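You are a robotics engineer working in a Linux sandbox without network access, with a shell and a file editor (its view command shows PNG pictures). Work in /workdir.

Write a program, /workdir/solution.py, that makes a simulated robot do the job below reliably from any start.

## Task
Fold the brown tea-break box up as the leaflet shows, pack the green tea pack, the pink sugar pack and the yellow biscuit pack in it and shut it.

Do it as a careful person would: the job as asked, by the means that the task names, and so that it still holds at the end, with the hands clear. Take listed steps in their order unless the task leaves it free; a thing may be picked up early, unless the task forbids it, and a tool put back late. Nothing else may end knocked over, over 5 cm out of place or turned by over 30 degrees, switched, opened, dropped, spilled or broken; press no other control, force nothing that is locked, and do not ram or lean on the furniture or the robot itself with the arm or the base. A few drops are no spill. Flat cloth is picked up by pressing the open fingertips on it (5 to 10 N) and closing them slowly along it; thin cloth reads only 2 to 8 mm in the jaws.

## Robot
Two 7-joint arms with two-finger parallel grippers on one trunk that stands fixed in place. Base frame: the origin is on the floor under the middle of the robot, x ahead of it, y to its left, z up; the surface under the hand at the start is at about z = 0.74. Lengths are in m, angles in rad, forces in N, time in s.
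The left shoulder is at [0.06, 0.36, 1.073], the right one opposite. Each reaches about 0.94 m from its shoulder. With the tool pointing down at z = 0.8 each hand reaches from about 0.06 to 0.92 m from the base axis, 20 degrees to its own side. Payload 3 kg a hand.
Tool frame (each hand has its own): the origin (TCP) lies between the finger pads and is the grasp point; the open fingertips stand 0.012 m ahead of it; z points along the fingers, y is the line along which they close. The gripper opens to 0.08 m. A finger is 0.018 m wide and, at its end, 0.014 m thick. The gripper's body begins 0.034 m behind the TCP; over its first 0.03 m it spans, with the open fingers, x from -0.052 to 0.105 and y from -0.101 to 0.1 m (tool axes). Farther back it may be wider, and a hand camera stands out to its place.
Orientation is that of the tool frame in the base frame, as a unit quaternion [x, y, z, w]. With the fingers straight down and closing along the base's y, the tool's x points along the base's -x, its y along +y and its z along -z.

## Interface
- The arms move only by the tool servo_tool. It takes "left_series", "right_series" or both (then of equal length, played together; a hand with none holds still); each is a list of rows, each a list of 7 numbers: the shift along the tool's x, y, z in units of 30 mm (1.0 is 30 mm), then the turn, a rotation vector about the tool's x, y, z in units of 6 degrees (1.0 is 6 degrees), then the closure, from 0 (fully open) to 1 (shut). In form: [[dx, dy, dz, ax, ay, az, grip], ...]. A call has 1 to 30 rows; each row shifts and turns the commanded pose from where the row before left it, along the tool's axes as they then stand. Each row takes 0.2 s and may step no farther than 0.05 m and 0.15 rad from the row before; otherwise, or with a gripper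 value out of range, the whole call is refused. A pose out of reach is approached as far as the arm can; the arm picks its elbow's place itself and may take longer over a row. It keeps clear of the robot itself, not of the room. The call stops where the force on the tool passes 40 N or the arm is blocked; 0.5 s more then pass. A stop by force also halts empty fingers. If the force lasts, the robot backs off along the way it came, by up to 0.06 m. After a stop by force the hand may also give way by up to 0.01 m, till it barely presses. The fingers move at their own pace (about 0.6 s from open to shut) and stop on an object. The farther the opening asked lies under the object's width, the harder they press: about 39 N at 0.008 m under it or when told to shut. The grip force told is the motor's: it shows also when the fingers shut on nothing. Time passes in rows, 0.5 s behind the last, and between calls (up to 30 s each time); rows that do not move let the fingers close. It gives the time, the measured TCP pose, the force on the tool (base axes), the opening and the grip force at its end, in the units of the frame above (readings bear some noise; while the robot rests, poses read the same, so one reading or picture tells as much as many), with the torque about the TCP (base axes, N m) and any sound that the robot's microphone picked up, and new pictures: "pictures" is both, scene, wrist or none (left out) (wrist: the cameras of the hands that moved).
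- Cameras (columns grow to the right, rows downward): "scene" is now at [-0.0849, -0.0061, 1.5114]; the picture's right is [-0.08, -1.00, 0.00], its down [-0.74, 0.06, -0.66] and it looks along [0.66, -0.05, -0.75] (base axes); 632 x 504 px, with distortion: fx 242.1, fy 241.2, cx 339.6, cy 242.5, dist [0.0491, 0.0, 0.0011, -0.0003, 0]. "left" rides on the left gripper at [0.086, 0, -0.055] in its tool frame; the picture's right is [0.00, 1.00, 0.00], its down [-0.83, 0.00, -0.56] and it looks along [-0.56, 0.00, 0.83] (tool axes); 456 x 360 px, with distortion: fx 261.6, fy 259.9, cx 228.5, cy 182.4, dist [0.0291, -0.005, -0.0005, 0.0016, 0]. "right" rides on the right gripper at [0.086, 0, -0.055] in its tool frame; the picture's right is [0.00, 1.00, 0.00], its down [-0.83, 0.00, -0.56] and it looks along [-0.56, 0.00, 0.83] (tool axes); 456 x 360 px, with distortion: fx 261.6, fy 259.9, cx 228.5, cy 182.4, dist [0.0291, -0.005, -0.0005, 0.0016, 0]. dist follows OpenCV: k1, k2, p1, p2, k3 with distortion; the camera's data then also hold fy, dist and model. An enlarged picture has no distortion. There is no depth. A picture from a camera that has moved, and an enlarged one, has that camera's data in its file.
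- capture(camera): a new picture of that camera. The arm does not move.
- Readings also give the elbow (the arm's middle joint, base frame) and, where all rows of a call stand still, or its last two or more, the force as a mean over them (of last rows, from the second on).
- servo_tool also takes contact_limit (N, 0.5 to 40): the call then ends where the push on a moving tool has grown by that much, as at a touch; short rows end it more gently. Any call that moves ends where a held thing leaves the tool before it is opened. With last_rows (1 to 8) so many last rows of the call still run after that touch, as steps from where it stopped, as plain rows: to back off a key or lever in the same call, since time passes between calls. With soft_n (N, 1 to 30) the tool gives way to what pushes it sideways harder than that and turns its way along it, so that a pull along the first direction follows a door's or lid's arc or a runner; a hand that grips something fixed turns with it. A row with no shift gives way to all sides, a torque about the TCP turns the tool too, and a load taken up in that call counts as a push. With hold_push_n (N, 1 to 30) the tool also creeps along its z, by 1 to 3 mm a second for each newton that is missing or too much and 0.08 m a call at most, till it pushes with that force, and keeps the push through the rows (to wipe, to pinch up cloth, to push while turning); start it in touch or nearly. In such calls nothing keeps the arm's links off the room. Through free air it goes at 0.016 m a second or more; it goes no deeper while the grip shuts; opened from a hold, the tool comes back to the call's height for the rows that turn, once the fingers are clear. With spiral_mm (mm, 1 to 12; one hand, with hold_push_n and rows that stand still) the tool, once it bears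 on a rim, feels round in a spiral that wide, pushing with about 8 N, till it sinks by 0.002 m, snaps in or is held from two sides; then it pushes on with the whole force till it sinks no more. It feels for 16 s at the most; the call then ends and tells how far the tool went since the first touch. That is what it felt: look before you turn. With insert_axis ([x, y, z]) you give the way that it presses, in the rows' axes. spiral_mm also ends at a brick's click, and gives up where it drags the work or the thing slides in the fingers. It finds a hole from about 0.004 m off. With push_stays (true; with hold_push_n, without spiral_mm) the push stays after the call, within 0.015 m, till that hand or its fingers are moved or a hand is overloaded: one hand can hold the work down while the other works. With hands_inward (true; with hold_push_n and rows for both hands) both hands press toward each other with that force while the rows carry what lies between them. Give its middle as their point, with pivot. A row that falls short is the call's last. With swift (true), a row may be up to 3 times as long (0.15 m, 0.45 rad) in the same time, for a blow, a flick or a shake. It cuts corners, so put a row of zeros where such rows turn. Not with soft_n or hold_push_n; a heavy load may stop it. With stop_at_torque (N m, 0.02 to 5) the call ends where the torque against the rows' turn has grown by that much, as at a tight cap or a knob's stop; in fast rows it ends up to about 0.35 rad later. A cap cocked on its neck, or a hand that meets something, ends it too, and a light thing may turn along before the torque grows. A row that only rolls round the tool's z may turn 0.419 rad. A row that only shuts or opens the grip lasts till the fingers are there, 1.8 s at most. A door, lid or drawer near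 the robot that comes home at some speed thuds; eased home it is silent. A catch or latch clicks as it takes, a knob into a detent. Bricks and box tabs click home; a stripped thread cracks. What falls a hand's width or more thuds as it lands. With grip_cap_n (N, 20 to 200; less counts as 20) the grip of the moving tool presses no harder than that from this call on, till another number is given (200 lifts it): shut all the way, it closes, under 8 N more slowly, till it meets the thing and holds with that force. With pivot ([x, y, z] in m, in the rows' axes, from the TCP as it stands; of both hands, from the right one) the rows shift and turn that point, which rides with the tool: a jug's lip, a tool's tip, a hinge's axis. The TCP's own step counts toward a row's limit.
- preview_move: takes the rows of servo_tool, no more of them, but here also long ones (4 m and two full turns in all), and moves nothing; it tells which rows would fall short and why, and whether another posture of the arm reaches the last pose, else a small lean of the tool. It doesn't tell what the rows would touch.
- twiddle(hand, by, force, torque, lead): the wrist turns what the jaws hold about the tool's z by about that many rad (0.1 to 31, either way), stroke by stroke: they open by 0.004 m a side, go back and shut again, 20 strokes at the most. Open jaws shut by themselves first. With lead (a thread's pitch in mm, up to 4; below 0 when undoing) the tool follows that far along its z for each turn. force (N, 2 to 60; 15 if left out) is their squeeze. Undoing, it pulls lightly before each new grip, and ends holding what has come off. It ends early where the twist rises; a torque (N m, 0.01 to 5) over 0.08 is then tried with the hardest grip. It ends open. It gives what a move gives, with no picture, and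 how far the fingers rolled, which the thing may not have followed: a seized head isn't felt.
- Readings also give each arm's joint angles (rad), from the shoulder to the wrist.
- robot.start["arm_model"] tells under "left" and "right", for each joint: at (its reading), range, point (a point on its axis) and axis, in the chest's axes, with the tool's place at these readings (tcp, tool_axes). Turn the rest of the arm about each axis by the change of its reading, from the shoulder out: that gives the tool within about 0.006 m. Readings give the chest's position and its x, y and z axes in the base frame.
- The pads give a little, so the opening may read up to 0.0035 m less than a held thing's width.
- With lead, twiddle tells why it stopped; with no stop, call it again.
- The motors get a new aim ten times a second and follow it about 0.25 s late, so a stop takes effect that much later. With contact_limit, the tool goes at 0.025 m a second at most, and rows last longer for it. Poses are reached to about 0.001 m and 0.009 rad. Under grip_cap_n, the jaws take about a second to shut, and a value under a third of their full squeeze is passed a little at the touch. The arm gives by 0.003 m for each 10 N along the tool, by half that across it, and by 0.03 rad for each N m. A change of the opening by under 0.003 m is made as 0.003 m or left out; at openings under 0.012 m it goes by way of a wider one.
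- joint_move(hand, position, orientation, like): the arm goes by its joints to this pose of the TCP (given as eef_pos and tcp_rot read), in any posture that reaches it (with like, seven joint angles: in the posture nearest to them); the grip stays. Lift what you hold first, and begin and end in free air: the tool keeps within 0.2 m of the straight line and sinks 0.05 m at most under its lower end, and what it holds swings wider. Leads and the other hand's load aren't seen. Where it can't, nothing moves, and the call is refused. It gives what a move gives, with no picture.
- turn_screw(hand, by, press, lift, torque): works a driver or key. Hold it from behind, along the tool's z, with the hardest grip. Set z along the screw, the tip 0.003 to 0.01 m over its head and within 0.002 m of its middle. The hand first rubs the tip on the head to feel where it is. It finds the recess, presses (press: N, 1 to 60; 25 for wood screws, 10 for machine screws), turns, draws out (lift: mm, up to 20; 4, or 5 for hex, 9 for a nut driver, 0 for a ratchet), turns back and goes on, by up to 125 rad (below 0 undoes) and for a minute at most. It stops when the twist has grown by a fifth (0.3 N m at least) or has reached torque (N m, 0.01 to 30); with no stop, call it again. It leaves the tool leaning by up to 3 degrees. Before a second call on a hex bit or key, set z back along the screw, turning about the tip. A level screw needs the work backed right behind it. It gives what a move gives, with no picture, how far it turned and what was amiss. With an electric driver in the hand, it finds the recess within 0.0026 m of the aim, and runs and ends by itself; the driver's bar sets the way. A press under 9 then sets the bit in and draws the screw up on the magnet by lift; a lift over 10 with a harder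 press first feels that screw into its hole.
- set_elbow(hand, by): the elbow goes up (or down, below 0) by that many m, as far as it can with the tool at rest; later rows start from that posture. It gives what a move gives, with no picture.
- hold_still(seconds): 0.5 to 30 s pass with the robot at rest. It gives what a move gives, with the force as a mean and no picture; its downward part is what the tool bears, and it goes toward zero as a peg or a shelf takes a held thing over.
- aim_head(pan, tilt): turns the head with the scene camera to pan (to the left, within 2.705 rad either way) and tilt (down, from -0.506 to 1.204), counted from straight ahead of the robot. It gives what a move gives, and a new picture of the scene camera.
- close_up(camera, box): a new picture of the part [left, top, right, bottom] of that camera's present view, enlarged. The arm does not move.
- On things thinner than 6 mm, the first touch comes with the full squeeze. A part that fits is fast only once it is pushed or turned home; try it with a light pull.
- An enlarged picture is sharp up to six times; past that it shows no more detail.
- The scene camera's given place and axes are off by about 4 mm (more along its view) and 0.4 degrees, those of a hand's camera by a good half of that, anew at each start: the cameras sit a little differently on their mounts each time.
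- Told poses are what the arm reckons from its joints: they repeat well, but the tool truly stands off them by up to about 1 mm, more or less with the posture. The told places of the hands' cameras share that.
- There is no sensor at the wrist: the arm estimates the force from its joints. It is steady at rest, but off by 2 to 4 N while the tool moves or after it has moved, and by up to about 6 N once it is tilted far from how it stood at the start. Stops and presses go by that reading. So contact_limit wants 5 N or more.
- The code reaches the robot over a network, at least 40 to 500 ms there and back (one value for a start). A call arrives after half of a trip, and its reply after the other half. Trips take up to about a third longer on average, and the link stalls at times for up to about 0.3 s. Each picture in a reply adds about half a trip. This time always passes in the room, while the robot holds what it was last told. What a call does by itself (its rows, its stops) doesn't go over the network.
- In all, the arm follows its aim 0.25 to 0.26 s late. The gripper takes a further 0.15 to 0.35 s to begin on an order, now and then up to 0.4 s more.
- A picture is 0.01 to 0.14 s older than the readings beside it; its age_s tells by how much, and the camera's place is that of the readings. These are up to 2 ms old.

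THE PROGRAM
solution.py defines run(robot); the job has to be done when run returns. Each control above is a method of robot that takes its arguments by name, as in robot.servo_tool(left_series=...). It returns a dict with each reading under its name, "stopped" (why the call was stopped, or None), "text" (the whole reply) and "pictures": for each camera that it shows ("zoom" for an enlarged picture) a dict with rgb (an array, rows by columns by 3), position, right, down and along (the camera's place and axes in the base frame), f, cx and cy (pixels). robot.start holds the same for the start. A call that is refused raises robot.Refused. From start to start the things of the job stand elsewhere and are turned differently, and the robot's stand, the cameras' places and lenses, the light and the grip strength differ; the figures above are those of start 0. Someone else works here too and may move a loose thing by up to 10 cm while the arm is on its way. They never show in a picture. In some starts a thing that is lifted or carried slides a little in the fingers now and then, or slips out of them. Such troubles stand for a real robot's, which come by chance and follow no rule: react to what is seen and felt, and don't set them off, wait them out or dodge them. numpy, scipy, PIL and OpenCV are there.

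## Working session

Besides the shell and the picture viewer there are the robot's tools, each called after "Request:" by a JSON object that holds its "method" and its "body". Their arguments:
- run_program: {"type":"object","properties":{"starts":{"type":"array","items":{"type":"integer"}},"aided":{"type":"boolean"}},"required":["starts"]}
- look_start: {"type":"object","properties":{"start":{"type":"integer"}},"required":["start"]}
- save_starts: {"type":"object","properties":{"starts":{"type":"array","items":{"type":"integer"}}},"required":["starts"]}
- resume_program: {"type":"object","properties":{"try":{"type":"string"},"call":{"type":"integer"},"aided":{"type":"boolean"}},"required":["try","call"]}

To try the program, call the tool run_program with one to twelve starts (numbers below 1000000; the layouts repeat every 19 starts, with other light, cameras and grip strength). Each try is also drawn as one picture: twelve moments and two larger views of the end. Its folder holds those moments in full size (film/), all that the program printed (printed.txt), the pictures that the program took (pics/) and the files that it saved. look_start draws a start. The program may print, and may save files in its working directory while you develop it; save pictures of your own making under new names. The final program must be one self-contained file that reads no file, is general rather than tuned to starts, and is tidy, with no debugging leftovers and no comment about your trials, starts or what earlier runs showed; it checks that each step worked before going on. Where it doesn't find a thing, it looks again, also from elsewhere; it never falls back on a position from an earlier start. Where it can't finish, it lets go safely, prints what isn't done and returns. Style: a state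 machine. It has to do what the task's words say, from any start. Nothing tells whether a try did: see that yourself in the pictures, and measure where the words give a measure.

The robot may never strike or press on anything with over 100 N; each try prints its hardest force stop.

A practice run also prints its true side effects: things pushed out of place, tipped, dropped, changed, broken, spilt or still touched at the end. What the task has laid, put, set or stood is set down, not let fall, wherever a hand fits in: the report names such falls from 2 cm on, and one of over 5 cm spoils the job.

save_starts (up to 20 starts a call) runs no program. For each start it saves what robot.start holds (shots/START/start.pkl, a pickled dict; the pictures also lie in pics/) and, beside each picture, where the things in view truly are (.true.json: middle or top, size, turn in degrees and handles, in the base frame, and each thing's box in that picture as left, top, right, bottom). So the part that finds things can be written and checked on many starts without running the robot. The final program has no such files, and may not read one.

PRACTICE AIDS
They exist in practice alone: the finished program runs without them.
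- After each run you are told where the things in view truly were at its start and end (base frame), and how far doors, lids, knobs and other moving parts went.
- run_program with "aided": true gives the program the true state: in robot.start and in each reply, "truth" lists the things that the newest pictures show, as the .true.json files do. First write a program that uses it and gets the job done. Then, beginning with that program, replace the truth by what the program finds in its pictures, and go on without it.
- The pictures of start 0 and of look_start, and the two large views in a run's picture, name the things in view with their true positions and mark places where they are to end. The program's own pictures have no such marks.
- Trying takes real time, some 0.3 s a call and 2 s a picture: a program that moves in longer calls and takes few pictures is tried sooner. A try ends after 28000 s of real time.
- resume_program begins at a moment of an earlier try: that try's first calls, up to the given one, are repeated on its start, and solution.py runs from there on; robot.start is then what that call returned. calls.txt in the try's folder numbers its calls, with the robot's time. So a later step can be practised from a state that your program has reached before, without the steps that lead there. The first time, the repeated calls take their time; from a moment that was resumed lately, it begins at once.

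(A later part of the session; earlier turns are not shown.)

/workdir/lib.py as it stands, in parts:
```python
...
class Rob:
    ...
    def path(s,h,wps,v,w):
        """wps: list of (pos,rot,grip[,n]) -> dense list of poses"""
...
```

```bash
cd /workdir && cat > packs_in.py <<'E'
#!/usr/bin/env python3
"""packs_in.py prefix -> montage: last zoom before the lid is shut, and last zoom"""
import sys, glob, os
from PIL import Image, ImageDraw
ds=sorted(glob.glob(f'/workdir/runs/{sys.argv[1]}*'))
k=int(sys.argv[2]); w=400; h=320; cols=4
W=Image.new('RGB',(cols*w,((len(ds)+cols-1)//cols)*h))
for i,d in enumerate(ds):
    f=sorted(glob.glob(d+'/pics/*_zoom.png'))[k]
    im=Image.open(f).convert('RGB').resize((w,h),Image.LANCZOS)
    ImageDraw.Draw(im).text((3,3),os.path.basename(d)+' '+os.path.basename(f),fill=(255,255,0))
    W.paste(im,((i%cols)*w,(i//cols)*h))
W.save('/tmp/m.png')
E
chmod +x packs_in.py && ./packs_in.py 098 -3
```

```text
(no output)
```

View /tmp/m.png

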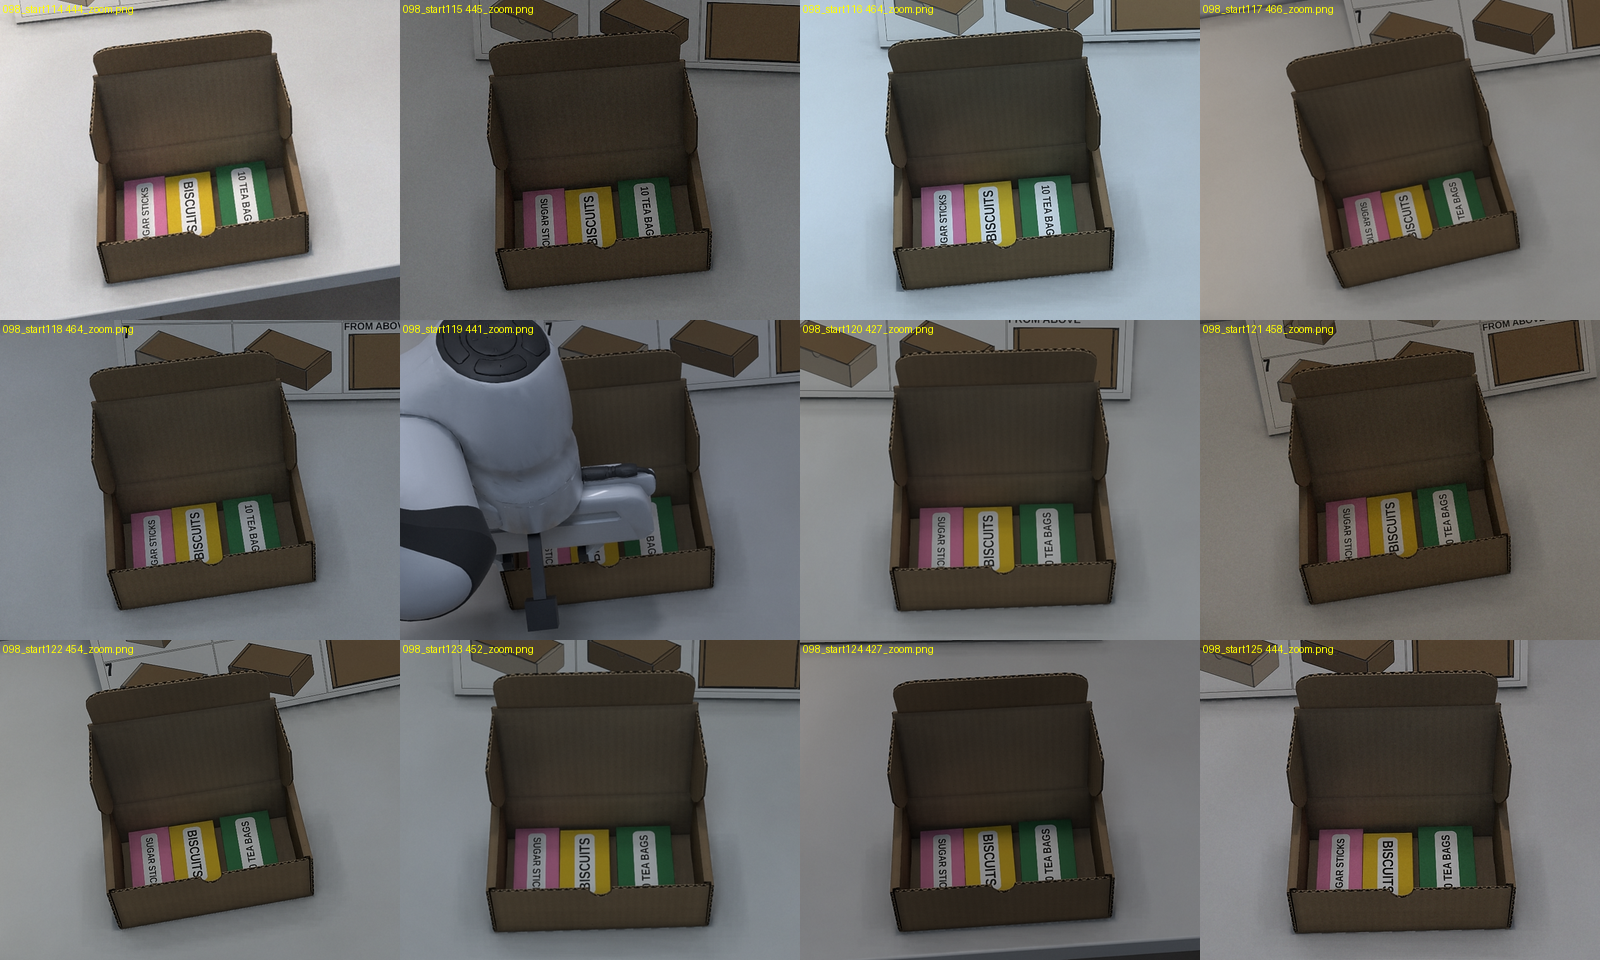

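```bash
cd /workdir && ./packs_in.py 098 -1; sed -n 312,515p parts/e_job.py
```

```text
    def right_flap(self, side, outer):
        """Push a flap that is rolled but has sprung back upright, with the jaws astride it."""
        jaws, x = partial(over_wall, self.box, side), 73 + 63 * cos(outer)
        self.arms.go(side, jaws(x, 110, OPEN), jaws(x, 35, OPEN), speed=80)
        self.arms.go(-side, self.holding(90).pushing(-15 * EZ), speed=30)
        self.shape["front"] = 90
        self.arms.go(side, jaws(min(x, 85), 45, OPEN), jaws(70, 56, OPEN), jaws(87, 56, 50).lasting(5), speed=35)

    def lock_wall(self, side):
        """Squeeze the two walls together; in a light grip, stroke them down till the tabs click.

        The hand rises as it squeezes, so that the tabs do not drag on the base.  A press on the
        wall's top sends them fully home.
        """
        arms, jaws = self.arms, partial(over_wall, self.box, side)
        arms.go(side, jaws(87, 24, 50), speed=35)
        for _ in range(4):
            with suppress(Stopped):
                arms.go(side, jaws(89, 22, 34).lasting(3), jaws(93, 24, 26).lasting(2), jaws(96, 26, 18).lasting(2),
                        jaws(100, 27.5, 0).lasting(6))
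                arms.go(side, jaws(100, 27.5, 6).lasting(4), loose=True)
                for z in (22, 19, 17, 15.5, 14, 13):
                    if not arms.heard("click") and arms.force(side)[2] < 31:
                        arms.go(side, jaws(100, z, 6), speed=12)
            arms.go(side, jaws(100, 24, 6), speed=30, loose=True)
            if arms.heard("click"):
                break
        arms.go(side, jaws(100, 24, 30).lasting(4), jaws(100, 85, 30), loose=True)
        if not arms.heard("click"):
            raise Trouble(f"the {HAND[side]} wall's tabs did not click")
        with suppress(Stopped):
            arms.go(side, jaws(100, 80, 0).lasting(4), jaws(100, 70, 0), speed=40)
            arms.go(side, jaws(100, 65.5, 0).pushing(-15 * EZ), speed=8)
        arms.go(side, jaws(100, 90, 0), abreast(self.box, side))

    def pinch_wing(self, side, gap):
        """Sweep a wing forward with one finger and pinch it against the lid, down to an opening."""
        arms, wing = self.arms, partial(at_wing, self.box, side)
        arms.arrive({side: [wing(190, -20, OPEN, 170), wing(185, 88, OPEN, 170), wing(132, 88, OPEN)]})
        arms.go(side, wing(132, 62, OPEN), wing(127, 42, OPEN), wing(114, 27, 64), wing(98, 22, 45), speed=80)
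        arms.go(side, wing(72, 24, 45), *(wing(72, 62 - gap - more, gap + more) for more in (16, 12, 8, 4)),
                wing(72, 62 - gap, gap).lasting(4), speed=60)
        arms.wait(6)
        arms.go(side, wing(74, 30, 36).lasting(3), wing(125, 28, 36), wing(190, 0, 36, 170), speed=120, loose=True)
        self.shape[part(side, "wing")] = 83

    def crease_tuck(self, side):
        """Bend the tuck flap forward a little, so that a push from above will fold it."""
        arms, box = self.arms, self.box

        def tuck(lid, slant, gap=0):
            return over_lid(box, side, on_tuck(lid, slant, 40, 0), slant, gap, 45, lean=10)

        over = tuck(90, 0, 40).raised(45)
        arms.arrive({side: [over.moved(box.way(side * 130, 0)), over]})
        arms.go(side, tuck(90, 0, 40), tuck(90, 0).lasting(6), speed=100)
        arms.go(side, tuck(96, 10), tuck(103, 21), tuck(110, 32), speed=80, spin=23)
        arms.wait(3)
        arms.go(side, tuck(100, 28), tuck(90, 24), tuck(85, 26), speed=80, spin=23)
        over = tuck(85, 26, 30).backed(45)
        arms.go(side, tuck(85, 26, 30).lasting(3), over, over.moved(box.way(side * 130, 0)), loose=True)
        self.shape["tuck"] = 21

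    def bend_tuck(self):
        """Fold the tuck flap of the upright lid over with the palm of the right hand."""
        arms, box = self.arms, self.box

        def palm(y, z):
            return over_lid(box, 1, (y, z + 6.5), 0, OPEN, 72, lean=20, spot=(0, -34))

        arms.arrive({1: [palm(20, 295).moved(box.way(140, 0)), palm(52, 295), palm(52, 250)]})
        arms.go(1, palm(56, 222), palm(66, 203), palm(80, 186), palm(90, 175), speed=45)
        arms.wait(4)
        arms.go(1, palm(66, 186), palm(30, 196), palm(10, 208), palm(14, 212), palm(22, 265), speed=80)

    def lower_lid(self):
        """Pinch the tuck flap under the lid, lead it in behind the front wall and press the lid down."""
        arms, box = self.arms, self.box

        def on_tuck_flap(y, z, gap):
            return over_lid(box, 1, (y, z), -38, gap, 35, spot=(-1, 12))

        def closing(lid, y, z):
            return astride(box, 1, (y, z), on_lid(lid, 55))

        arms.go(1, on_tuck_flap(36, 240, 74), on_tuck_flap(36, 222, 74))
        arms.go(1, on_tuck_flap(36, 200, 74), on_tuck_flap(32, 186, 74), on_tuck_flap(22, 174, 70),
                on_tuck_flap(16, 164, 66), pinching_lid(box, 1, 86).lasting(4), pinching_lid(box, 1, 79),
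                pinching_lid(box, 1, 72), speed=40, loose=True)
        arms.go(-1, on_rim(box, -1, 68), speed=20)
        arms.go(-1, on_rim(box, -1, 85, y=-80), on_rim(box, -1, 125, 250, -70))
        self.pins.clear()
        arms.go(1, *(pinching_lid(box, 1, lid).raised(-1) for lid in (64, 56, 48, 40, 32)),
                speed=50, spin=17, loose=True)
        arms.go(1, closing(26, -46, 72), closing(21, -48, 71), closing(16, -53, 72).lasting(2),
                closing(13, -60, 76).lasting(2), closing(10, -70, 80).lasting(2), closing(3, -72, 79),
                speed=20, spin=17, loose=True)
        arms.go(1, closing(-4, -72, 74), speed=10, loose=True)
        arms.wait(8)
        arms.go(1, closing(12, -72, 90), speed=20, loose=True)
        arms.go(1, closing(12, -72, 90).raised(80))
        self.shape.update({part(side, "wing"): 89 for side in HAND})

    def inspect_lid(self):
        """Look at the lid from both sides; tell whether it lies level, which it does only when tucked in."""
        self.arms.move({side: [peering(self.box, side)] for side in HAND})
        self.look(HAND)
        self.park()
        return self.shape["back"] + self.shape["lid"] > 176.5

    def pick(self, name, z):
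        """Grip a pack across its width and lift it; gives the hand."""
        place, gap = self.locate(name), gentle_gap(name)
        side = 1 if place.origin[1] < 0 else -1
        self.park(side)
        hover = pack_grip(side, place, 65, OPEN)
        self.arms.arrive({side: [hover.raised(175), hover]})
        seen = find_pack(self.eyes.from_hand(side), name, self.table, place.origin, 200)
        if not seen or np.linalg.norm(seen.origin - place.origin) > 12 or abs(wrap(seen.yaw - place.yaw, 0, 180)) > 8:
            raise Moved(f"the {name} pack was moved")
        self.packs[name] = seen
        self.arms.go(side, pack_grip(side, seen, 32, OPEN), speed=120)
        if self.arms.feel(side, pack_grip(side, seen, z, OPEN), 10):
            raise Moved(f"the fingers came down on the {name} pack")
        self.arms.go(side, pack_grip(side, seen, z, gap).lasting(6))
        self.load = Load(side, name, np.zeros(3), [])
        self.load = self.load._replace(seat=self.slip())
        self.carry(pack_grip(side, seen, CARRY_Z, gap), speed=100)
        return side

    def loaded(self):
        return 1.5 < self.arms.gap(self.load.side) - gentle_gap(self.load.name) < 8

    def slip(self):
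        """How far the carried pack has slid along the tool's x and z, and how far it has pitched."""
        side, name, seat, _ = self.load
        if not self.loaded():
            raise Slipped(f"the {name} pack is not in the fingers")
        return pack_in_hand(self.eyes.from_hand(side), name, self.arms.pose(side)) - seat

    def carry(self, *waypoints, **options):
        side, name, _, way_back = self.load
        self.arms.arrive({side: waypoints}, loose=True, **options)
        if not self.loaded():
            raise Slipped(f"the {name} pack slipped out of the fingers")
        way_back += waypoints

    def set_down(self):
        """Lower the carried pack till it bears on the table, and let it go."""
        side, arms = self.load.side, self.arms
        aim = arms.aim[side].lasting(1)
        if self.loaded():
            with suppress(Stopped):
                arms.go(side, aim.raised(self.table + 14 - aim.pos[2]), speed=20, contact_limit=6)
        free = arms.aim[side].opened(min(arms.gap(side) + 14, OPEN))
        self.load = None
        arms.go(side, free, free.backed(70).lasting(1), loose=True)

    def let_go(self):
        """Release whatever the hands hold or press, and take them clear."""
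        if self.load:
            if self.loaded():
                self.arms.go(self.load.side, *self.load.way_back[::-1] or [self.arms.aim[self.load.side]], loose=True)
            self.set_down()
        for side in HAND:
            if side not in self.pins and not (self.grip and self.grip.side == side):
                aim = self.arms.aim[side].lasting(1)
                if aim.pos[2] < self.table + 235:
                    free, (x, y, z) = aim.opened(max(aim.gap, 30)), -90 * aim.rot[:, 2]
                    with suppress(Stopped):
                        self.arms.go(side, free, free.moved(vec(max(x, 0), y, z)).lasting(1), speed=90, loose=True)
                self.park(side)
        for side in list(self.pins):
            self.unpin(side)
        if self.grip:
            self.release_front()
        self.park()

    # ---- the states

    def survey(self):
        """Find the blank, and learn from several views of it how the cameras sit."""
        self.park()
        table = self.eyes.whole_table()
        x, y = brownest_spot(table, TABLE_HEIGHT)
        shape = search_box(table, dict(FLAT, x=x - 50, y=y, z=TABLE_HEIGHT, yaw=-90), 70, 180)
        shape = fit_box([table], shape, dict(x=20, y=20, yaw=8)).shape
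        middle = place_of(shape).world((0, 60, 0))
        views = [self.eyes.around(middle, 270)]
        for ahead, roll in ((-40, 0), (40, 170)):
            self.arms.move({side: [Pose(middle + (ahead, -side * 180, 170), turn(EZ, side * roll) @ DOWN, OPEN)]
                            for side in HAND})
            views += map(self.eyes.from_hand, HAND)
        self.park()
        table = self.eyes.whole_table()
        for free in (dict(z=10), {}):
            for mount in self.eyes.mounts.values():
                mount[:] = 0
            fit = fit_box(views + [table], shape, dict(x=20, y=20, yaw=3, **free), MOUNT_SPREAD,
                          reaches=(20, 14, 8, 4, 2.5, 2.5))
            if abs(fit.shape["z"] - TABLE_HEIGHT) > 7:
                break
        found, sought = sum(fit.support.values())
        if found < 0.88 * sought:
```

View /tmp/m.png

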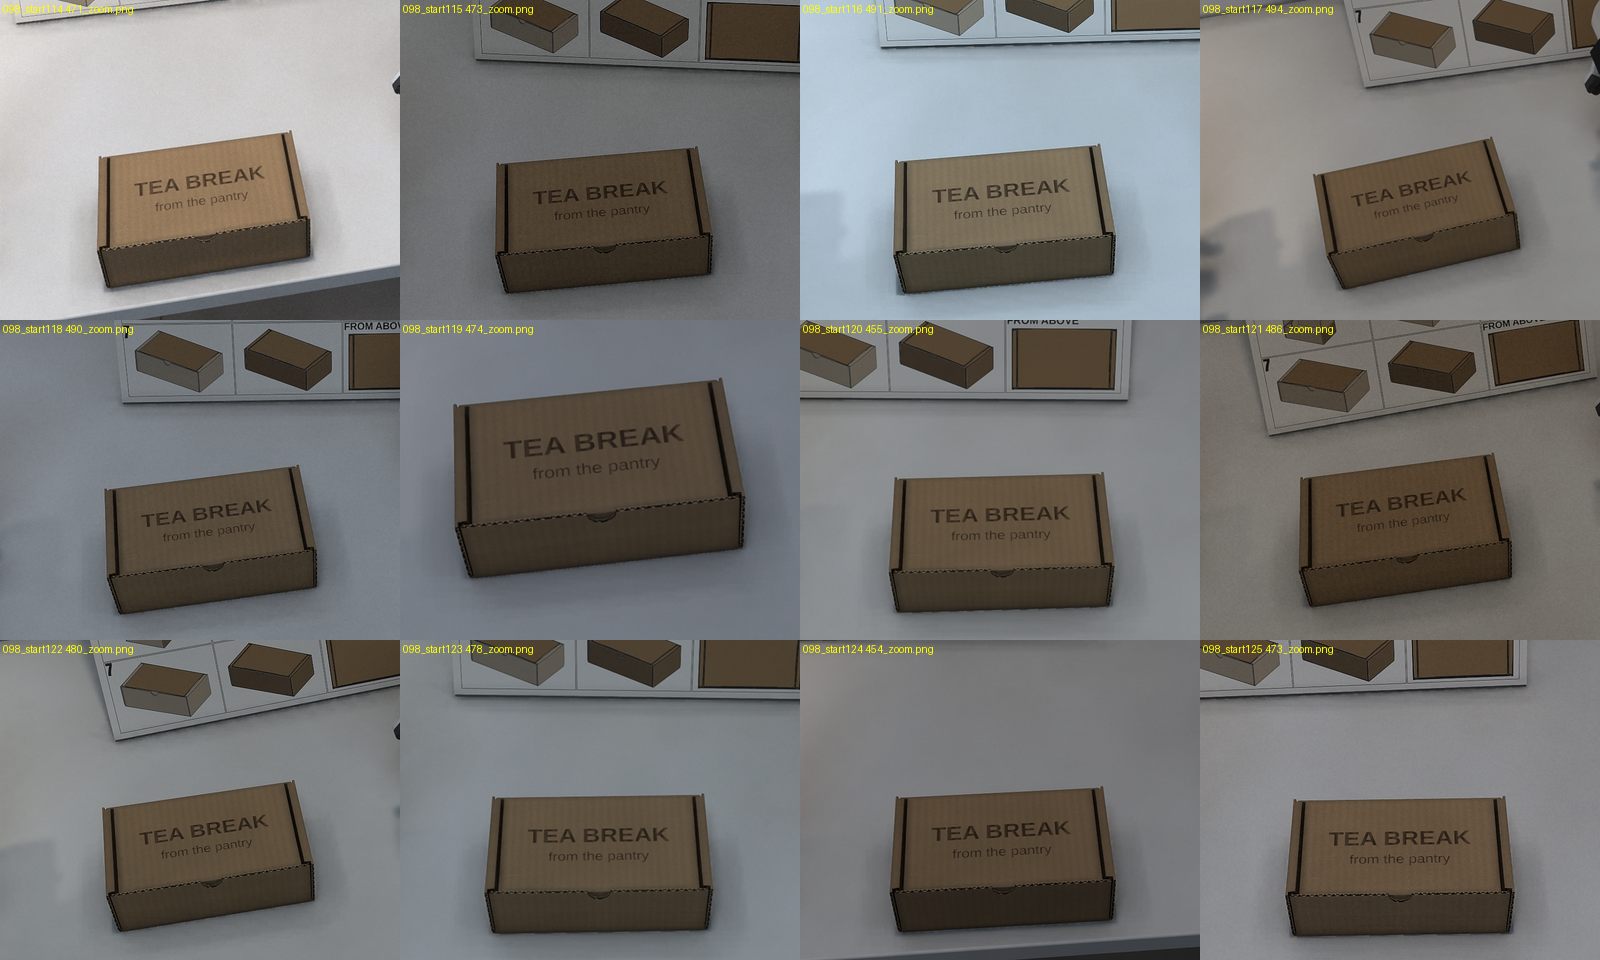

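Request:
{"method": "run_program", "body": {"starts": [126,127,128,129,130,131,132,133,134,135,136,137]}}

```text
start 126: the program ran to its end; ended at 762 s after 408 calls; force stops 1, the hardest at 40 N; side effects: none; picture: runs/099_start126/film.png
truly, at the start (base frame, m): brown tea-break box middle [0.427, -0.144, 0.741], turned -127.0 degrees; green tea pack middle [0.665, 0.224, 0.749], turned 97.0 degrees; brown tea-break box inside top [0.43, -0.147, 0.743], turned -127.0 degrees; pink sugar pack middle [0.526, -0.462, 0.748], turned 160.0 degrees; yellow biscuit pack middle [0.399, -0.417, 0.749], turned 112.0 degrees; brown tea-break box left inner wall middle [0.551, 0.018, 0.741], turned to 0.0 degrees (shut 90.0, open 0.0); brown tea-break box left wall top middle [0.53, -0.01, 0.741], turned to 0.0 degrees (shut 90.0, open 0.0); box leaflet middle [0.816, -0.063, 0.873], turned -91.0 degrees; brown tea-break box left back ear middle [0.574, -0.098, 0.741], turned to 0.0 degrees (shut 90.0, open 0.0); brown tea-break box left outer wall middle [0.509, -0.037, 0.741], turned to -0.0 degrees (shut 90.0, open 0.0); brown tea-break box left lid wing middle [0.64, -0.162, 0.741], turned to 0.0 degrees (shut 90.0, open 0.0); brown tea-break box left front ear middle [0.433, 0.01, 0.741], turned to -0.0 degrees (shut 90.0, open 0.0); brown tea-break box right lid wing middle [0.5, -0.346, 0.741], turned to 0.0 degrees (shut 90.0, open 0.0); brown tea-break box back wall middle [0.499, -0.2, 0.741], turned to -0.0 degrees (shut 90.0, open 0.0); brown tea-break box right back ear middle [0.421, -0.299, 0.741], turned to 0.0 degrees (shut 90.0, open 0.0); brown tea-break box lid middle [0.569, -0.254, 0.741], turned to -0.0 degrees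 (shut 90.0, open 0.0)
truly, at the end (base frame, m): brown tea-break box middle [0.498, 0.001, 0.741], turned -90.0 degrees; cup sign middle [0.566, 0.465, 0.795], turned -90.0 degrees; thumb nut middle [0.475, 0.47, 0.747], turned -90.0 degrees; thumb nut middle [0.475, 0.55, 0.747], turned -90.0 degrees; drain funnel middle [0.665, 0.465, 0.778], turned -90.0 degrees; strainer middle [0.565, 0.565, 0.752], turned -90.0 degrees; drain bottle middle [0.665, 0.565, 0.8], turned -90.0 degrees; brown tea-break box left wall top middle [0.499, 0.101, 0.805], turned to 84.5 degrees (shut 90.0, open 0.0); brown tea-break box right wall top middle [0.497, -0.099, 0.805], turned to 81.4 degrees (shut 90.0, open 0.0); brown tea-break box left outer wall middle [0.499, 0.104, 0.773], turned to 89.6 degrees (shut 90.0, open 0.0); brown tea-break box right outer wall middle [0.497, -0.103, 0.773], turned to 89.6 degrees (shut 90.0, open 0.0); brown tea-break box left inner wall middle [0.499, 0.097, 0.774], turned to 94.8 degrees (shut 90.0, open 0.0); brown tea-break box left lid wing middle [0.5, 0.093, 0.779], turned to 89.1 degrees (shut 90.0, open 0.0); brown tea-break box right inner wall middle [0.497, -0.096, 0.775], turned to 97.8 degrees (shut 90.0, open 0.0); brown tea-break box right lid wing middle [0.498, -0.092, 0.779], turned to 89.1 degrees (shut 90.0, open 0.0); brown tea-break box lid middle [0.499, 0.001, 0.802], turned to 91.3 degrees (shut 90.0, open 0.0)
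truly, parts that move: brown tea-break box left inner wall turns from 90 (shut) to 0 (open) degrees: 0 at the start, 0 to 109.8 on the way, 94.8 at the end; brown tea-break box left wall top turns from 90 (shut) to 0 (open) degrees: 0 at the start, -0.6 to 94.2 on the way, 84.5 at the end; brown tea-break box left back ear turns from 90 (shut) to 0 (open) degrees: 0 at the start, -68.6 to 140.1 on the way, 89.5 at the end; brown tea-break box left outer wall turns from 90 (shut) to 0 (open) degrees: -0 at the start, -1.7 to 90.4 on the way, 89.6 at the end; brown tea-break box left lid wing turns from 90 (shut) to 0 (open) degrees: 0 at the start, 0 to 142.5 on the way, 89.1 at the end; brown tea-break box left front ear turns from 90 (shut) to 0 (open) degrees: -0 at the start, -0 to 155.3 on the way, 89.5 at the end; brown tea-break box right lid wing turns from 90 (shut) to 0 (open) degrees: 0 at the start, 0 to 142.7 on the way, 89.1 at the end; brown tea-break box back wall turns from 90 (shut) to 0 (open) degrees: -0 at the start, -0 to 159.2 on the way, 91 at the end
The box is folded, packed and shut.

start 127: the program ran to its end; ended at 782 s after 431 calls; force stops 0; side effects: none; picture: runs/099_start127/film.png
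truly, at the start (base frame, m): brown tea-break box middle [0.435, 0.0, 0.741], turned -61.0 degrees; green tea pack middle [0.575, 0.346, 0.749], turned 166.0 degrees; brown tea-break box inside top [0.439, 0.002, 0.743], turned -61.0 degrees; pink sugar pack middle [0.736, -0.256, 0.748], turned -8.0 degrees; yellow biscuit pack middle [0.497, -0.413, 0.749], turned -154.0 degrees; brown tea-break box left lid wing middle [0.538, 0.187, 0.741], turned to 0.0 degrees (shut 90.0, open 0.0); brown tea-break box lid middle [0.592, 0.086, 0.741], turned to -0.0 degrees (shut 90.0, open 0.0); brown tea-break box tuck flap middle [0.667, 0.127, 0.741], turned to -0.0 degrees (shut 90.0, open 0.0); brown tea-break box left back ear middle [0.453, 0.153, 0.741], turned to 0.0 degrees (shut 90.0, open 0.0); brown tea-break box back wall middle [0.515, 0.043, 0.741], turned to -0.0 degrees (shut 90.0, open 0.0); brown tea-break box right lid wing middle [0.648, -0.015, 0.741], turned to 0.0 degrees (shut 90.0, open 0.0); brown tea-break box left outer wall middle [0.37, 0.118, 0.741], turned to -0.0 degrees (shut 90.0, open 0.0); brown tea-break box left wall top middle [0.354, 0.149, 0.741], turned to 0.0 degrees (shut 90.0, open 0.0); brown tea-break box right inner wall middle [0.533, -0.179, 0.741], turned to 0.0 degrees (shut 90.0, open 0.0); brown tea-break box left inner wall middle [0.337, 0.179, 0.741], turned to 0.0 degrees (shut 90.0, open 0.0); brown tea-break box right back ear middle [0.574, -0.068, 0.741], turned to 0.0 degrees (shut 90.0, open 0.0)
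truly, at the end (base frame, m): brown tea-break box middle [0.526, 0.0, 0.741], turned -91.0 degrees; thumb nut middle [0.525, 0.52, 0.747], turned -90.0 degrees; cup sign middle [0.616, 0.515, 0.795], turned -90.0 degrees; thumb nut middle [0.525, 0.6, 0.747], turned -90.0 degrees; brown tea-break box right wall top middle [0.525, -0.1, 0.805], turned to 82.1 degrees (shut 90.0, open 0.0); brown tea-break box left wall top middle [0.528, 0.1, 0.805], turned to 81.4 degrees (shut 90.0, open 0.0); strainer middle [0.615, 0.615, 0.752], turned -90.0 degrees; brown tea-break box right outer wall middle [0.525, -0.104, 0.773], turned to 89.6 degrees (shut 90.0, open 0.0); brown tea-break box left outer wall middle [0.528, 0.103, 0.773], turned to 89.6 degrees (shut 90.0, open 0.0); brown tea-break box right inner wall middle [0.525, -0.097, 0.774], turned to 97.2 degrees (shut 90.0, open 0.0); brown tea-break box left inner wall middle [0.528, 0.096, 0.775], turned to 97.8 degrees (shut 90.0, open 0.0); brown tea-break box right lid wing middle [0.526, -0.093, 0.779], turned to 89.1 degrees (shut 90.0, open 0.0); brown tea-break box left lid wing middle [0.529, 0.092, 0.779], turned to 89.1 degrees (shut 90.0, open 0.0); drain bottle middle [0.715, 0.615, 0.8], turned -90.0 degrees; brown tea-break box lid middle [0.527, 0.0, 0.802], turned to 91.5 degrees (shut 90.0, open 0.0)
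truly, parts that move: brown tea-break box left lid wing turns from 90 (shut) to 0 (open) degrees: 0 at the start, 0 to 142.7 on the way, 89.1 at the end; brown tea-break box lid turns from 90 (shut) to 0 (open) degrees: -0 at the start, -26.5 to 91.5 on the way, 91.5 at the end; brown tea-break box tuck flap turns from 90 (shut) to 0 (open) degrees: -0 at the start, -1.9 to 118.5 on the way, 88.1 at the end; brown tea-break box left back ear turns from 90 (shut) to 0 (open) degrees: 0 at the start, -68.3 to 146.7 on the way, 89.5 at the end; brown tea-break box back wall turns from 90 (shut) to 0 (open) degrees: -0 at the start, -0 to 159.2 on the way, 90.8 at the end; brown tea-break box right lid wing turns from 90 (shut) to 0 (open) degrees: 0 at the start, 0 to 142.4 on the way, 89.1 at the end; brown tea-break box left outer wall turns from 90 (shut) to 0 (open) degrees: -0 at the start, -1.1 to 90.4 on the way, 89.6 at the end; brown tea-break box left wall top turns from 90 (shut) to 0 (open) degrees: 0 at the start, -0.7 to 99 on the way, 81.4 at the end
Trying to fold the lid's wings and tuck flap: stopped in row 11 (right hand): the held thing left the tool; the commanded pose is now the measured one.
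The box is folded, packed and shut.

start 128: the program ran to its end; ended at 755 s after 424 calls; force stops 0; side effects: none; picture: runs/099_start128/film.png
truly, at the start (base frame, m): brown tea-break box middle [0.418, 0.055, 0.741], turned -85.0 degrees; green tea pack middle [0.668, 0.279, 0.749], turned 6.0 degrees; brown tea-break box inside top [0.422, 0.055, 0.743], turned -85.0 degrees; pink sugar pack middle [0.383, -0.297, 0.748], turned -133.0 degrees; yellow biscuit pack middle [0.415, -0.468, 0.749], turned 91.0 degrees; brown tea-break box right inner wall middle [0.436, -0.149, 0.741], turned to 0.0 degrees (shut 90.0, open 0.0); brown tea-break box right wall top middle [0.433, -0.114, 0.741], turned to 0.0 degrees (shut 90.0, open 0.0); brown tea-break box right outer wall middle [0.43, -0.08, 0.741], turned to -0.0 degrees (shut 90.0, open 0.0); brown tea-break box right back ear middle [0.518, -0.063, 0.741], turned to 0.0 degrees (shut 90.0, open 0.0); brown tea-break box left lid wing middle [0.588, 0.185, 0.741], turned to 0.0 degrees (shut 90.0, open 0.0); brown tea-break box right front ear middle [0.34, -0.079, 0.741], turned to -0.0 degrees (shut 90.0, open 0.0); brown tea-break box right lid wing middle [0.608, -0.045, 0.741], turned to 0.0 degrees (shut 90.0, open 0.0); brown tea-break box left back ear middle [0.496, 0.188, 0.741], turned to 0.0 degrees (shut 90.0, open 0.0); brown tea-break box lid middle [0.597, 0.07, 0.741], turned to -0.0 degrees (shut 90.0, open 0.0); brown tea-break box tuck flap middle [0.682, 0.078, 0.741], turned to -0.0 degrees (shut 90.0, open 0.0); brown tea-break box back wall middle [0.509, 0.063, 0.741], turned to -0.0 degrees (shut 90.0, open 0.0)
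truly, at the end (base frame, m): brown tea-break box middle [0.518, 0.0, 0.741], turned -90.0 degrees; thumb nut middle [0.525, 0.47, 0.747], turned -90.0 degrees; cup sign middle [0.616, 0.465, 0.795], turned -90.0 degrees; thumb nut middle [0.525, 0.55, 0.747], turned -90.0 degrees; strainer middle [0.615, 0.565, 0.752], turned -90.0 degrees; drain funnel middle [0.715, 0.465, 0.778], turned -90.0 degrees; brown tea-break box left wall top middle [0.518, 0.1, 0.805], turned to 82.9 degrees (shut 90.0, open 0.0); brown tea-break box right wall top middle [0.517, -0.1, 0.805], turned to 83.5 degrees (shut 90.0, open 0.0); drain bottle middle [0.715, 0.565, 0.8], turned -90.0 degrees; brown tea-break box left front ear middle [0.485, 0.101, 0.772], turned to 89.5 degrees (shut 90.0, open 0.0); brown tea-break box right front ear middle [0.484, -0.1, 0.772], turned to 89.5 degrees (shut 90.0, open 0.0); brown tea-break box left outer wall middle [0.518, 0.104, 0.773], turned to 89.6 degrees (shut 90.0, open 0.0); brown tea-break box right outer wall middle [0.517, -0.103, 0.773], turned to 89.6 degrees (shut 90.0, open 0.0); brown tea-break box left inner wall middle [0.518, 0.097, 0.774], turned to 96.4 degrees (shut 90.0, open 0.0); brown tea-break box right inner wall middle [0.517, -0.096, 0.774], turned to 95.8 degrees (shut 90.0, open 0.0); brown tea-break box left lid wing middle [0.519, 0.093, 0.779], turned to 89.1 degrees (shut 90.0, open 0.0)
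truly, parts that move: brown tea-break box right inner wall turns from 90 (shut) to 0 (open) degrees: 0 at the start, 0 to 110.2 on the way, 95.8 at the end; brown tea-break box right wall top turns from 90 (shut) to 0 (open) degrees: 0 at the start, 0 to 99.4 on the way, 83.5 at the end; brown tea-break box right outer wall turns from 90 (shut) to 0 (open) degrees: -0 at the start, -1.6 to 90.4 on the way, 89.6 at the end; brown tea-break box right back ear turns from 90 (shut) to 0 (open) degrees: 0 at the start, -74.2 to 146.5 on the way, 89.5 at the end; brown tea-break box left lid wing turns from 90 (shut) to 0 (open) degrees: 0 at the start, 0 to 143 on the way, 89.1 at the end; brown tea-break box right front ear turns from 90 (shut) to 0 (open) degrees: -0 at the start, -0 to 151.1 on the way, 89.5 at the end; brown tea-break box right lid wing turns from 90 (shut) to 0 (open) degrees: 0 at the start, 0 to 141.2 on the way, 89.1 at the end; brown tea-break box left back ear turns from 90 (shut) to 0 (open) degrees: 0 at the start, -74.2 to 143.3 on the way, 89.5 at the end
Trying to shut the lid: the lid does not stay shut.
The box is folded, packed and shut.

start 129: the program ran to its end; ended at 779 s after 455 calls; force stops 1, the hardest at 40 N; side effects: none; picture: runs/099_start129/film.png
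truly, at the start (base frame, m): brown tea-break box middle [0.461, 0.006, 0.741], turned -99.0 degrees; green tea pack middle [0.719, 0.225, 0.749], turned -133.0 degrees; brown tea-break box inside top [0.464, 0.005, 0.743], turned -99.0 degrees; pink sugar pack middle [0.602, -0.294, 0.748], turned 31.0 degrees; yellow biscuit pack middle [0.426, -0.328, 0.749], turned -164.0 degrees; brown tea-break box left back ear middle [0.569, 0.116, 0.741], turned to 0.0 degrees (shut 90.0, open 0.0); brown tea-break box left outer wall middle [0.482, 0.139, 0.741], turned to -0.0 degrees (shut 90.0, open 0.0); brown tea-break box left wall top middle [0.487, 0.174, 0.741], turned to 0.0 degrees (shut 90.0, open 0.0); brown tea-break box left inner wall middle [0.493, 0.208, 0.741], turned to 0.0 degrees (shut 90.0, open 0.0); brown tea-break box left lid wing middle [0.657, 0.091, 0.741], turned to 0.0 degrees (shut 90.0, open 0.0); brown tea-break box back wall middle [0.55, -0.008, 0.741], turned to -0.0 degrees (shut 90.0, open 0.0); brown tea-break box left front ear middle [0.392, 0.145, 0.741], turned to -0.0 degrees (shut 90.0, open 0.0); brown tea-break box lid middle [0.638, -0.022, 0.741], turned to -0.0 degrees (shut 90.0, open 0.0); brown tea-break box front wall middle [0.371, 0.02, 0.741], turned to 0.0 degrees (shut 90.0, open 0.0); brown tea-break box right inner wall middle [0.428, -0.196, 0.741], turned to 0.0 degrees (shut 90.0, open 0.0); brown tea-break box tuck flap middle [0.722, -0.036, 0.741], turned to -0.0 degrees (shut 90.0, open 0.0)
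truly, at the end (base frame, m): brown tea-break box middle [0.525, 0.0, 0.741], turned -90.0 degrees; thumb nut middle [0.575, 0.52, 0.747], turned -90.0 degrees; cup sign middle [0.666, 0.515, 0.795], turned -90.0 degrees; thumb nut middle [0.575, 0.6, 0.747], turned -90.0 degrees; brown tea-break box right wall top middle [0.524, -0.101, 0.805], turned to 81.6 degrees (shut 90.0, open 0.0); brown tea-break box left wall top middle [0.526, 0.1, 0.805], turned to 86.9 degrees (shut 90.0, open 0.0); brown tea-break box right outer wall middle [0.524, -0.104, 0.773], turned to 89.6 degrees (shut 90.0, open 0.0); brown tea-break box left outer wall middle [0.526, 0.103, 0.773], turned to 89.6 degrees (shut 90.0, open 0.0); brown tea-break box right inner wall middle [0.524, -0.097, 0.774], turned to 97.6 degrees (shut 90.0, open 0.0); brown tea-break box right lid wing middle [0.525, -0.093, 0.779], turned to 89.1 degrees (shut 90.0, open 0.0); brown tea-break box left inner wall middle [0.526, 0.096, 0.774], turned to 92.4 degrees (shut 90.0, open 0.0); brown tea-break box left lid wing middle [0.526, 0.092, 0.779], turned to 89.1 degrees (shut 90.0, open 0.0); strainer middle [0.665, 0.615, 0.752], turned -90.0 degrees; brown tea-break box lid middle [0.525, 0.0, 0.802], turned to 91.2 degrees (shut 90.0, open 0.0)
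truly, parts that move: brown tea-break box left back ear turns from 90 (shut) to 0 (open) degrees: 0 at the start, -68.1 to 145.2 on the way, 89.5 at the end; brown tea-break box left outer wall turns from 90 (shut) to 0 (open) degrees: -0 at the start, -1.5 to 90.4 on the way, 89.6 at the end; brown tea-break box left wall top turns from 90 (shut) to 0 (open) degrees: 0 at the start, -0.6 to 97.9 on the way, 86.9 at the end; brown tea-break box left inner wall turns from 90 (shut) to 0 (open) degrees: 0 at the start, -0.1 to 110.2 on the way, 92.4 at the end; brown tea-break box left lid wing turns from 90 (shut) to 0 (open) degrees: 0 at the start, 0 to 141.6 on the way, 89.1 at the end; brown tea-break box back wall turns from 90 (shut) to 0 (open) degrees: -0 at the start, -0 to 159.1 on the way, 91.1 at the end; brown tea-break box left front ear turns from 90 (shut) to 0 (open) degrees: -0 at the start, -0 to 149.8 on the way, 89.5 at the end; brown tea-break box lid turns from 90 (shut) to 0 (open) degrees: -0 at the start, -27.7 to 91.2 on the way, 91.2 at the end
Trying to fold the back wall up: stopped in row 6 (right hand): the force on the tool passed its limit at 40 N (the readings are from after the stop); the commanded pose is now the measured one.
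The box is folded, packed and shut.

start 130: the program ran to its end; ended at 893 s after 446 calls; force stops 1, the hardest at 40 N; side effects: none; picture: runs/099_start130/film.png
truly, at the start (base frame, m): brown tea-break box middle [0.512, -0.163, 0.741], turned 42.0 degrees; green tea pack middle [0.652, 0.211, 0.749], turned -67.0 degrees; brown tea-break box inside top [0.509, -0.16, 0.743], turned 42.0 degrees; pink sugar pack middle [0.743, -0.332, 0.748], turned -61.0 degrees; yellow biscuit pack middle [0.517, -0.418, 0.749], turned 47.0 degrees; brown tea-break box left inner wall middle [0.359, -0.299, 0.741], turned to 0.0 degrees (shut 90.0, open 0.0); brown tea-break box left wall top middle [0.385, -0.276, 0.741], turned to -0.0 degrees (shut 90.0, open 0.0); brown tea-break box left front ear middle [0.477, -0.314, 0.741], turned to -0.0 degrees (shut 90.0, open 0.0); brown tea-break box left outer wall middle [0.411, -0.253, 0.741], turned to -0.0 degrees (shut 90.0, open 0.0); box leaflet middle [0.925, 0.027, 0.873], turned -88.0 degrees; brown tea-break box right inner wall middle [0.664, -0.028, 0.741], turned to 0.0 degrees (shut 90.0, open 0.0); brown tea-break box left back ear middle [0.358, -0.18, 0.741], turned to 0.0 degrees (shut 90.0, open 0.0); brown tea-break box right wall top middle [0.639, -0.051, 0.741], turned to 0.0 degrees (shut 90.0, open 0.0); brown tea-break box right back ear middle [0.547, -0.013, 0.741], turned to 0.0 degrees (shut 90.0, open 0.0); brown tea-break box front wall middle [0.572, -0.231, 0.741], turned to 0.0 degrees (shut 90.0, open 0.0); brown tea-break box right outer wall middle [0.613, -0.074, 0.741], turned to -0.0 degrees (shut 90.0, open 0.0)
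truly, at the end (base frame, m): brown tea-break box middle [0.525, 0.001, 0.741], turned -91.0 degrees; thumb nut middle [0.575, 0.52, 0.747], turned -90.0 degrees; cup sign middle [0.666, 0.515, 0.795], turned -90.0 degrees; thumb nut middle [0.575, 0.6, 0.747], turned -90.0 degrees; brown tea-break box left wall top middle [0.526, 0.101, 0.805], turned to 83.3 degrees (shut 90.0, open 0.0); brown tea-break box right wall top middle [0.524, -0.099, 0.805], turned to 83.4 degrees (shut 90.0, open 0.0); brown tea-break box left outer wall middle [0.526, 0.105, 0.773], turned to 89.6 degrees (shut 90.0, open 0.0); brown tea-break box right outer wall middle [0.524, -0.102, 0.773], turned to 89.6 degrees (shut 90.0, open 0.0); brown tea-break box left inner wall middle [0.526, 0.098, 0.774], turned to 96.0 degrees (shut 90.0, open 0.0); brown tea-break box right inner wall middle [0.524, -0.095, 0.774], turned to 95.9 degrees (shut 90.0, open 0.0); brown tea-break box left lid wing middle [0.527, 0.094, 0.779], turned to 89.1 degrees (shut 90.0, open 0.0); brown tea-break box right lid wing middle [0.525, -0.091, 0.779], turned to 89.1 degrees (shut 90.0, open 0.0); strainer middle [0.665, 0.615, 0.752], turned -90.0 degrees; brown tea-break box lid middle [0.526, 0.001, 0.802], turned to 91.5 degrees (shut 90.0, open 0.0); brown tea-break box front wall middle [0.466, 0.002, 0.773], turned to 89.3 degrees (shut 90.0, open 0.0); brown tea-break box tuck flap middle [0.469, 0.002, 0.772], turned to 88.1 degrees (shut 90.0, open 0.0)
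truly, parts that move: brown tea-break box left inner wall turns from 90 (shut) to 0 (open) degrees: 0 at the start, -0.2 to 110.2 on the way, 96 at the end; brown tea-break box left wall top turns from 90 (shut) to 0 (open) degrees: -0 at the start, -0.6 to 97.8 on the way, 83.3 at the end; brown tea-break box left front ear turns from 90 (shut) to 0 (open) degrees: -0 at the start, -0 to 155.5 on the way, 89.5 at the end; brown tea-break box left outer wall turns from 90 (shut) to 0 (open) degrees: -0 at the start, -1.6 to 90.4 on the way, 89.6 at the end; brown tea-break box right inner wall turns from 90 (shut) to 0 (open) degrees: 0 at the start, 0 to 106.6 on the way, 95.9 at the end; brown tea-break box left back ear turns from 90 (shut) to 0 (open) degrees: 0 at the start, -74 to 141.5 on the way, 89.5 at the end; brown tea-break box right wall top turns from 90 (shut) to 0 (open) degrees: 0 at the start, 0 to 98.2 on the way, 83.4 at the end; brown tea-break box right back ear turns from 90 (shut) to 0 (open) degrees: 0 at the start, -74 to 143.6 on the way, 89.5 at the end
Trying to fold the front wall up: stopped in row 2 (left hand): the force on the tool passed its limit at 40 N (the readings are from after the stop); the commanded pose is now the measured one.
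The box is folded, packed and shut.

start 131: the program ran to its end; ended at 800 s after 451 calls; force stops 0; side effects: none; picture: runs/099_start131/film.png
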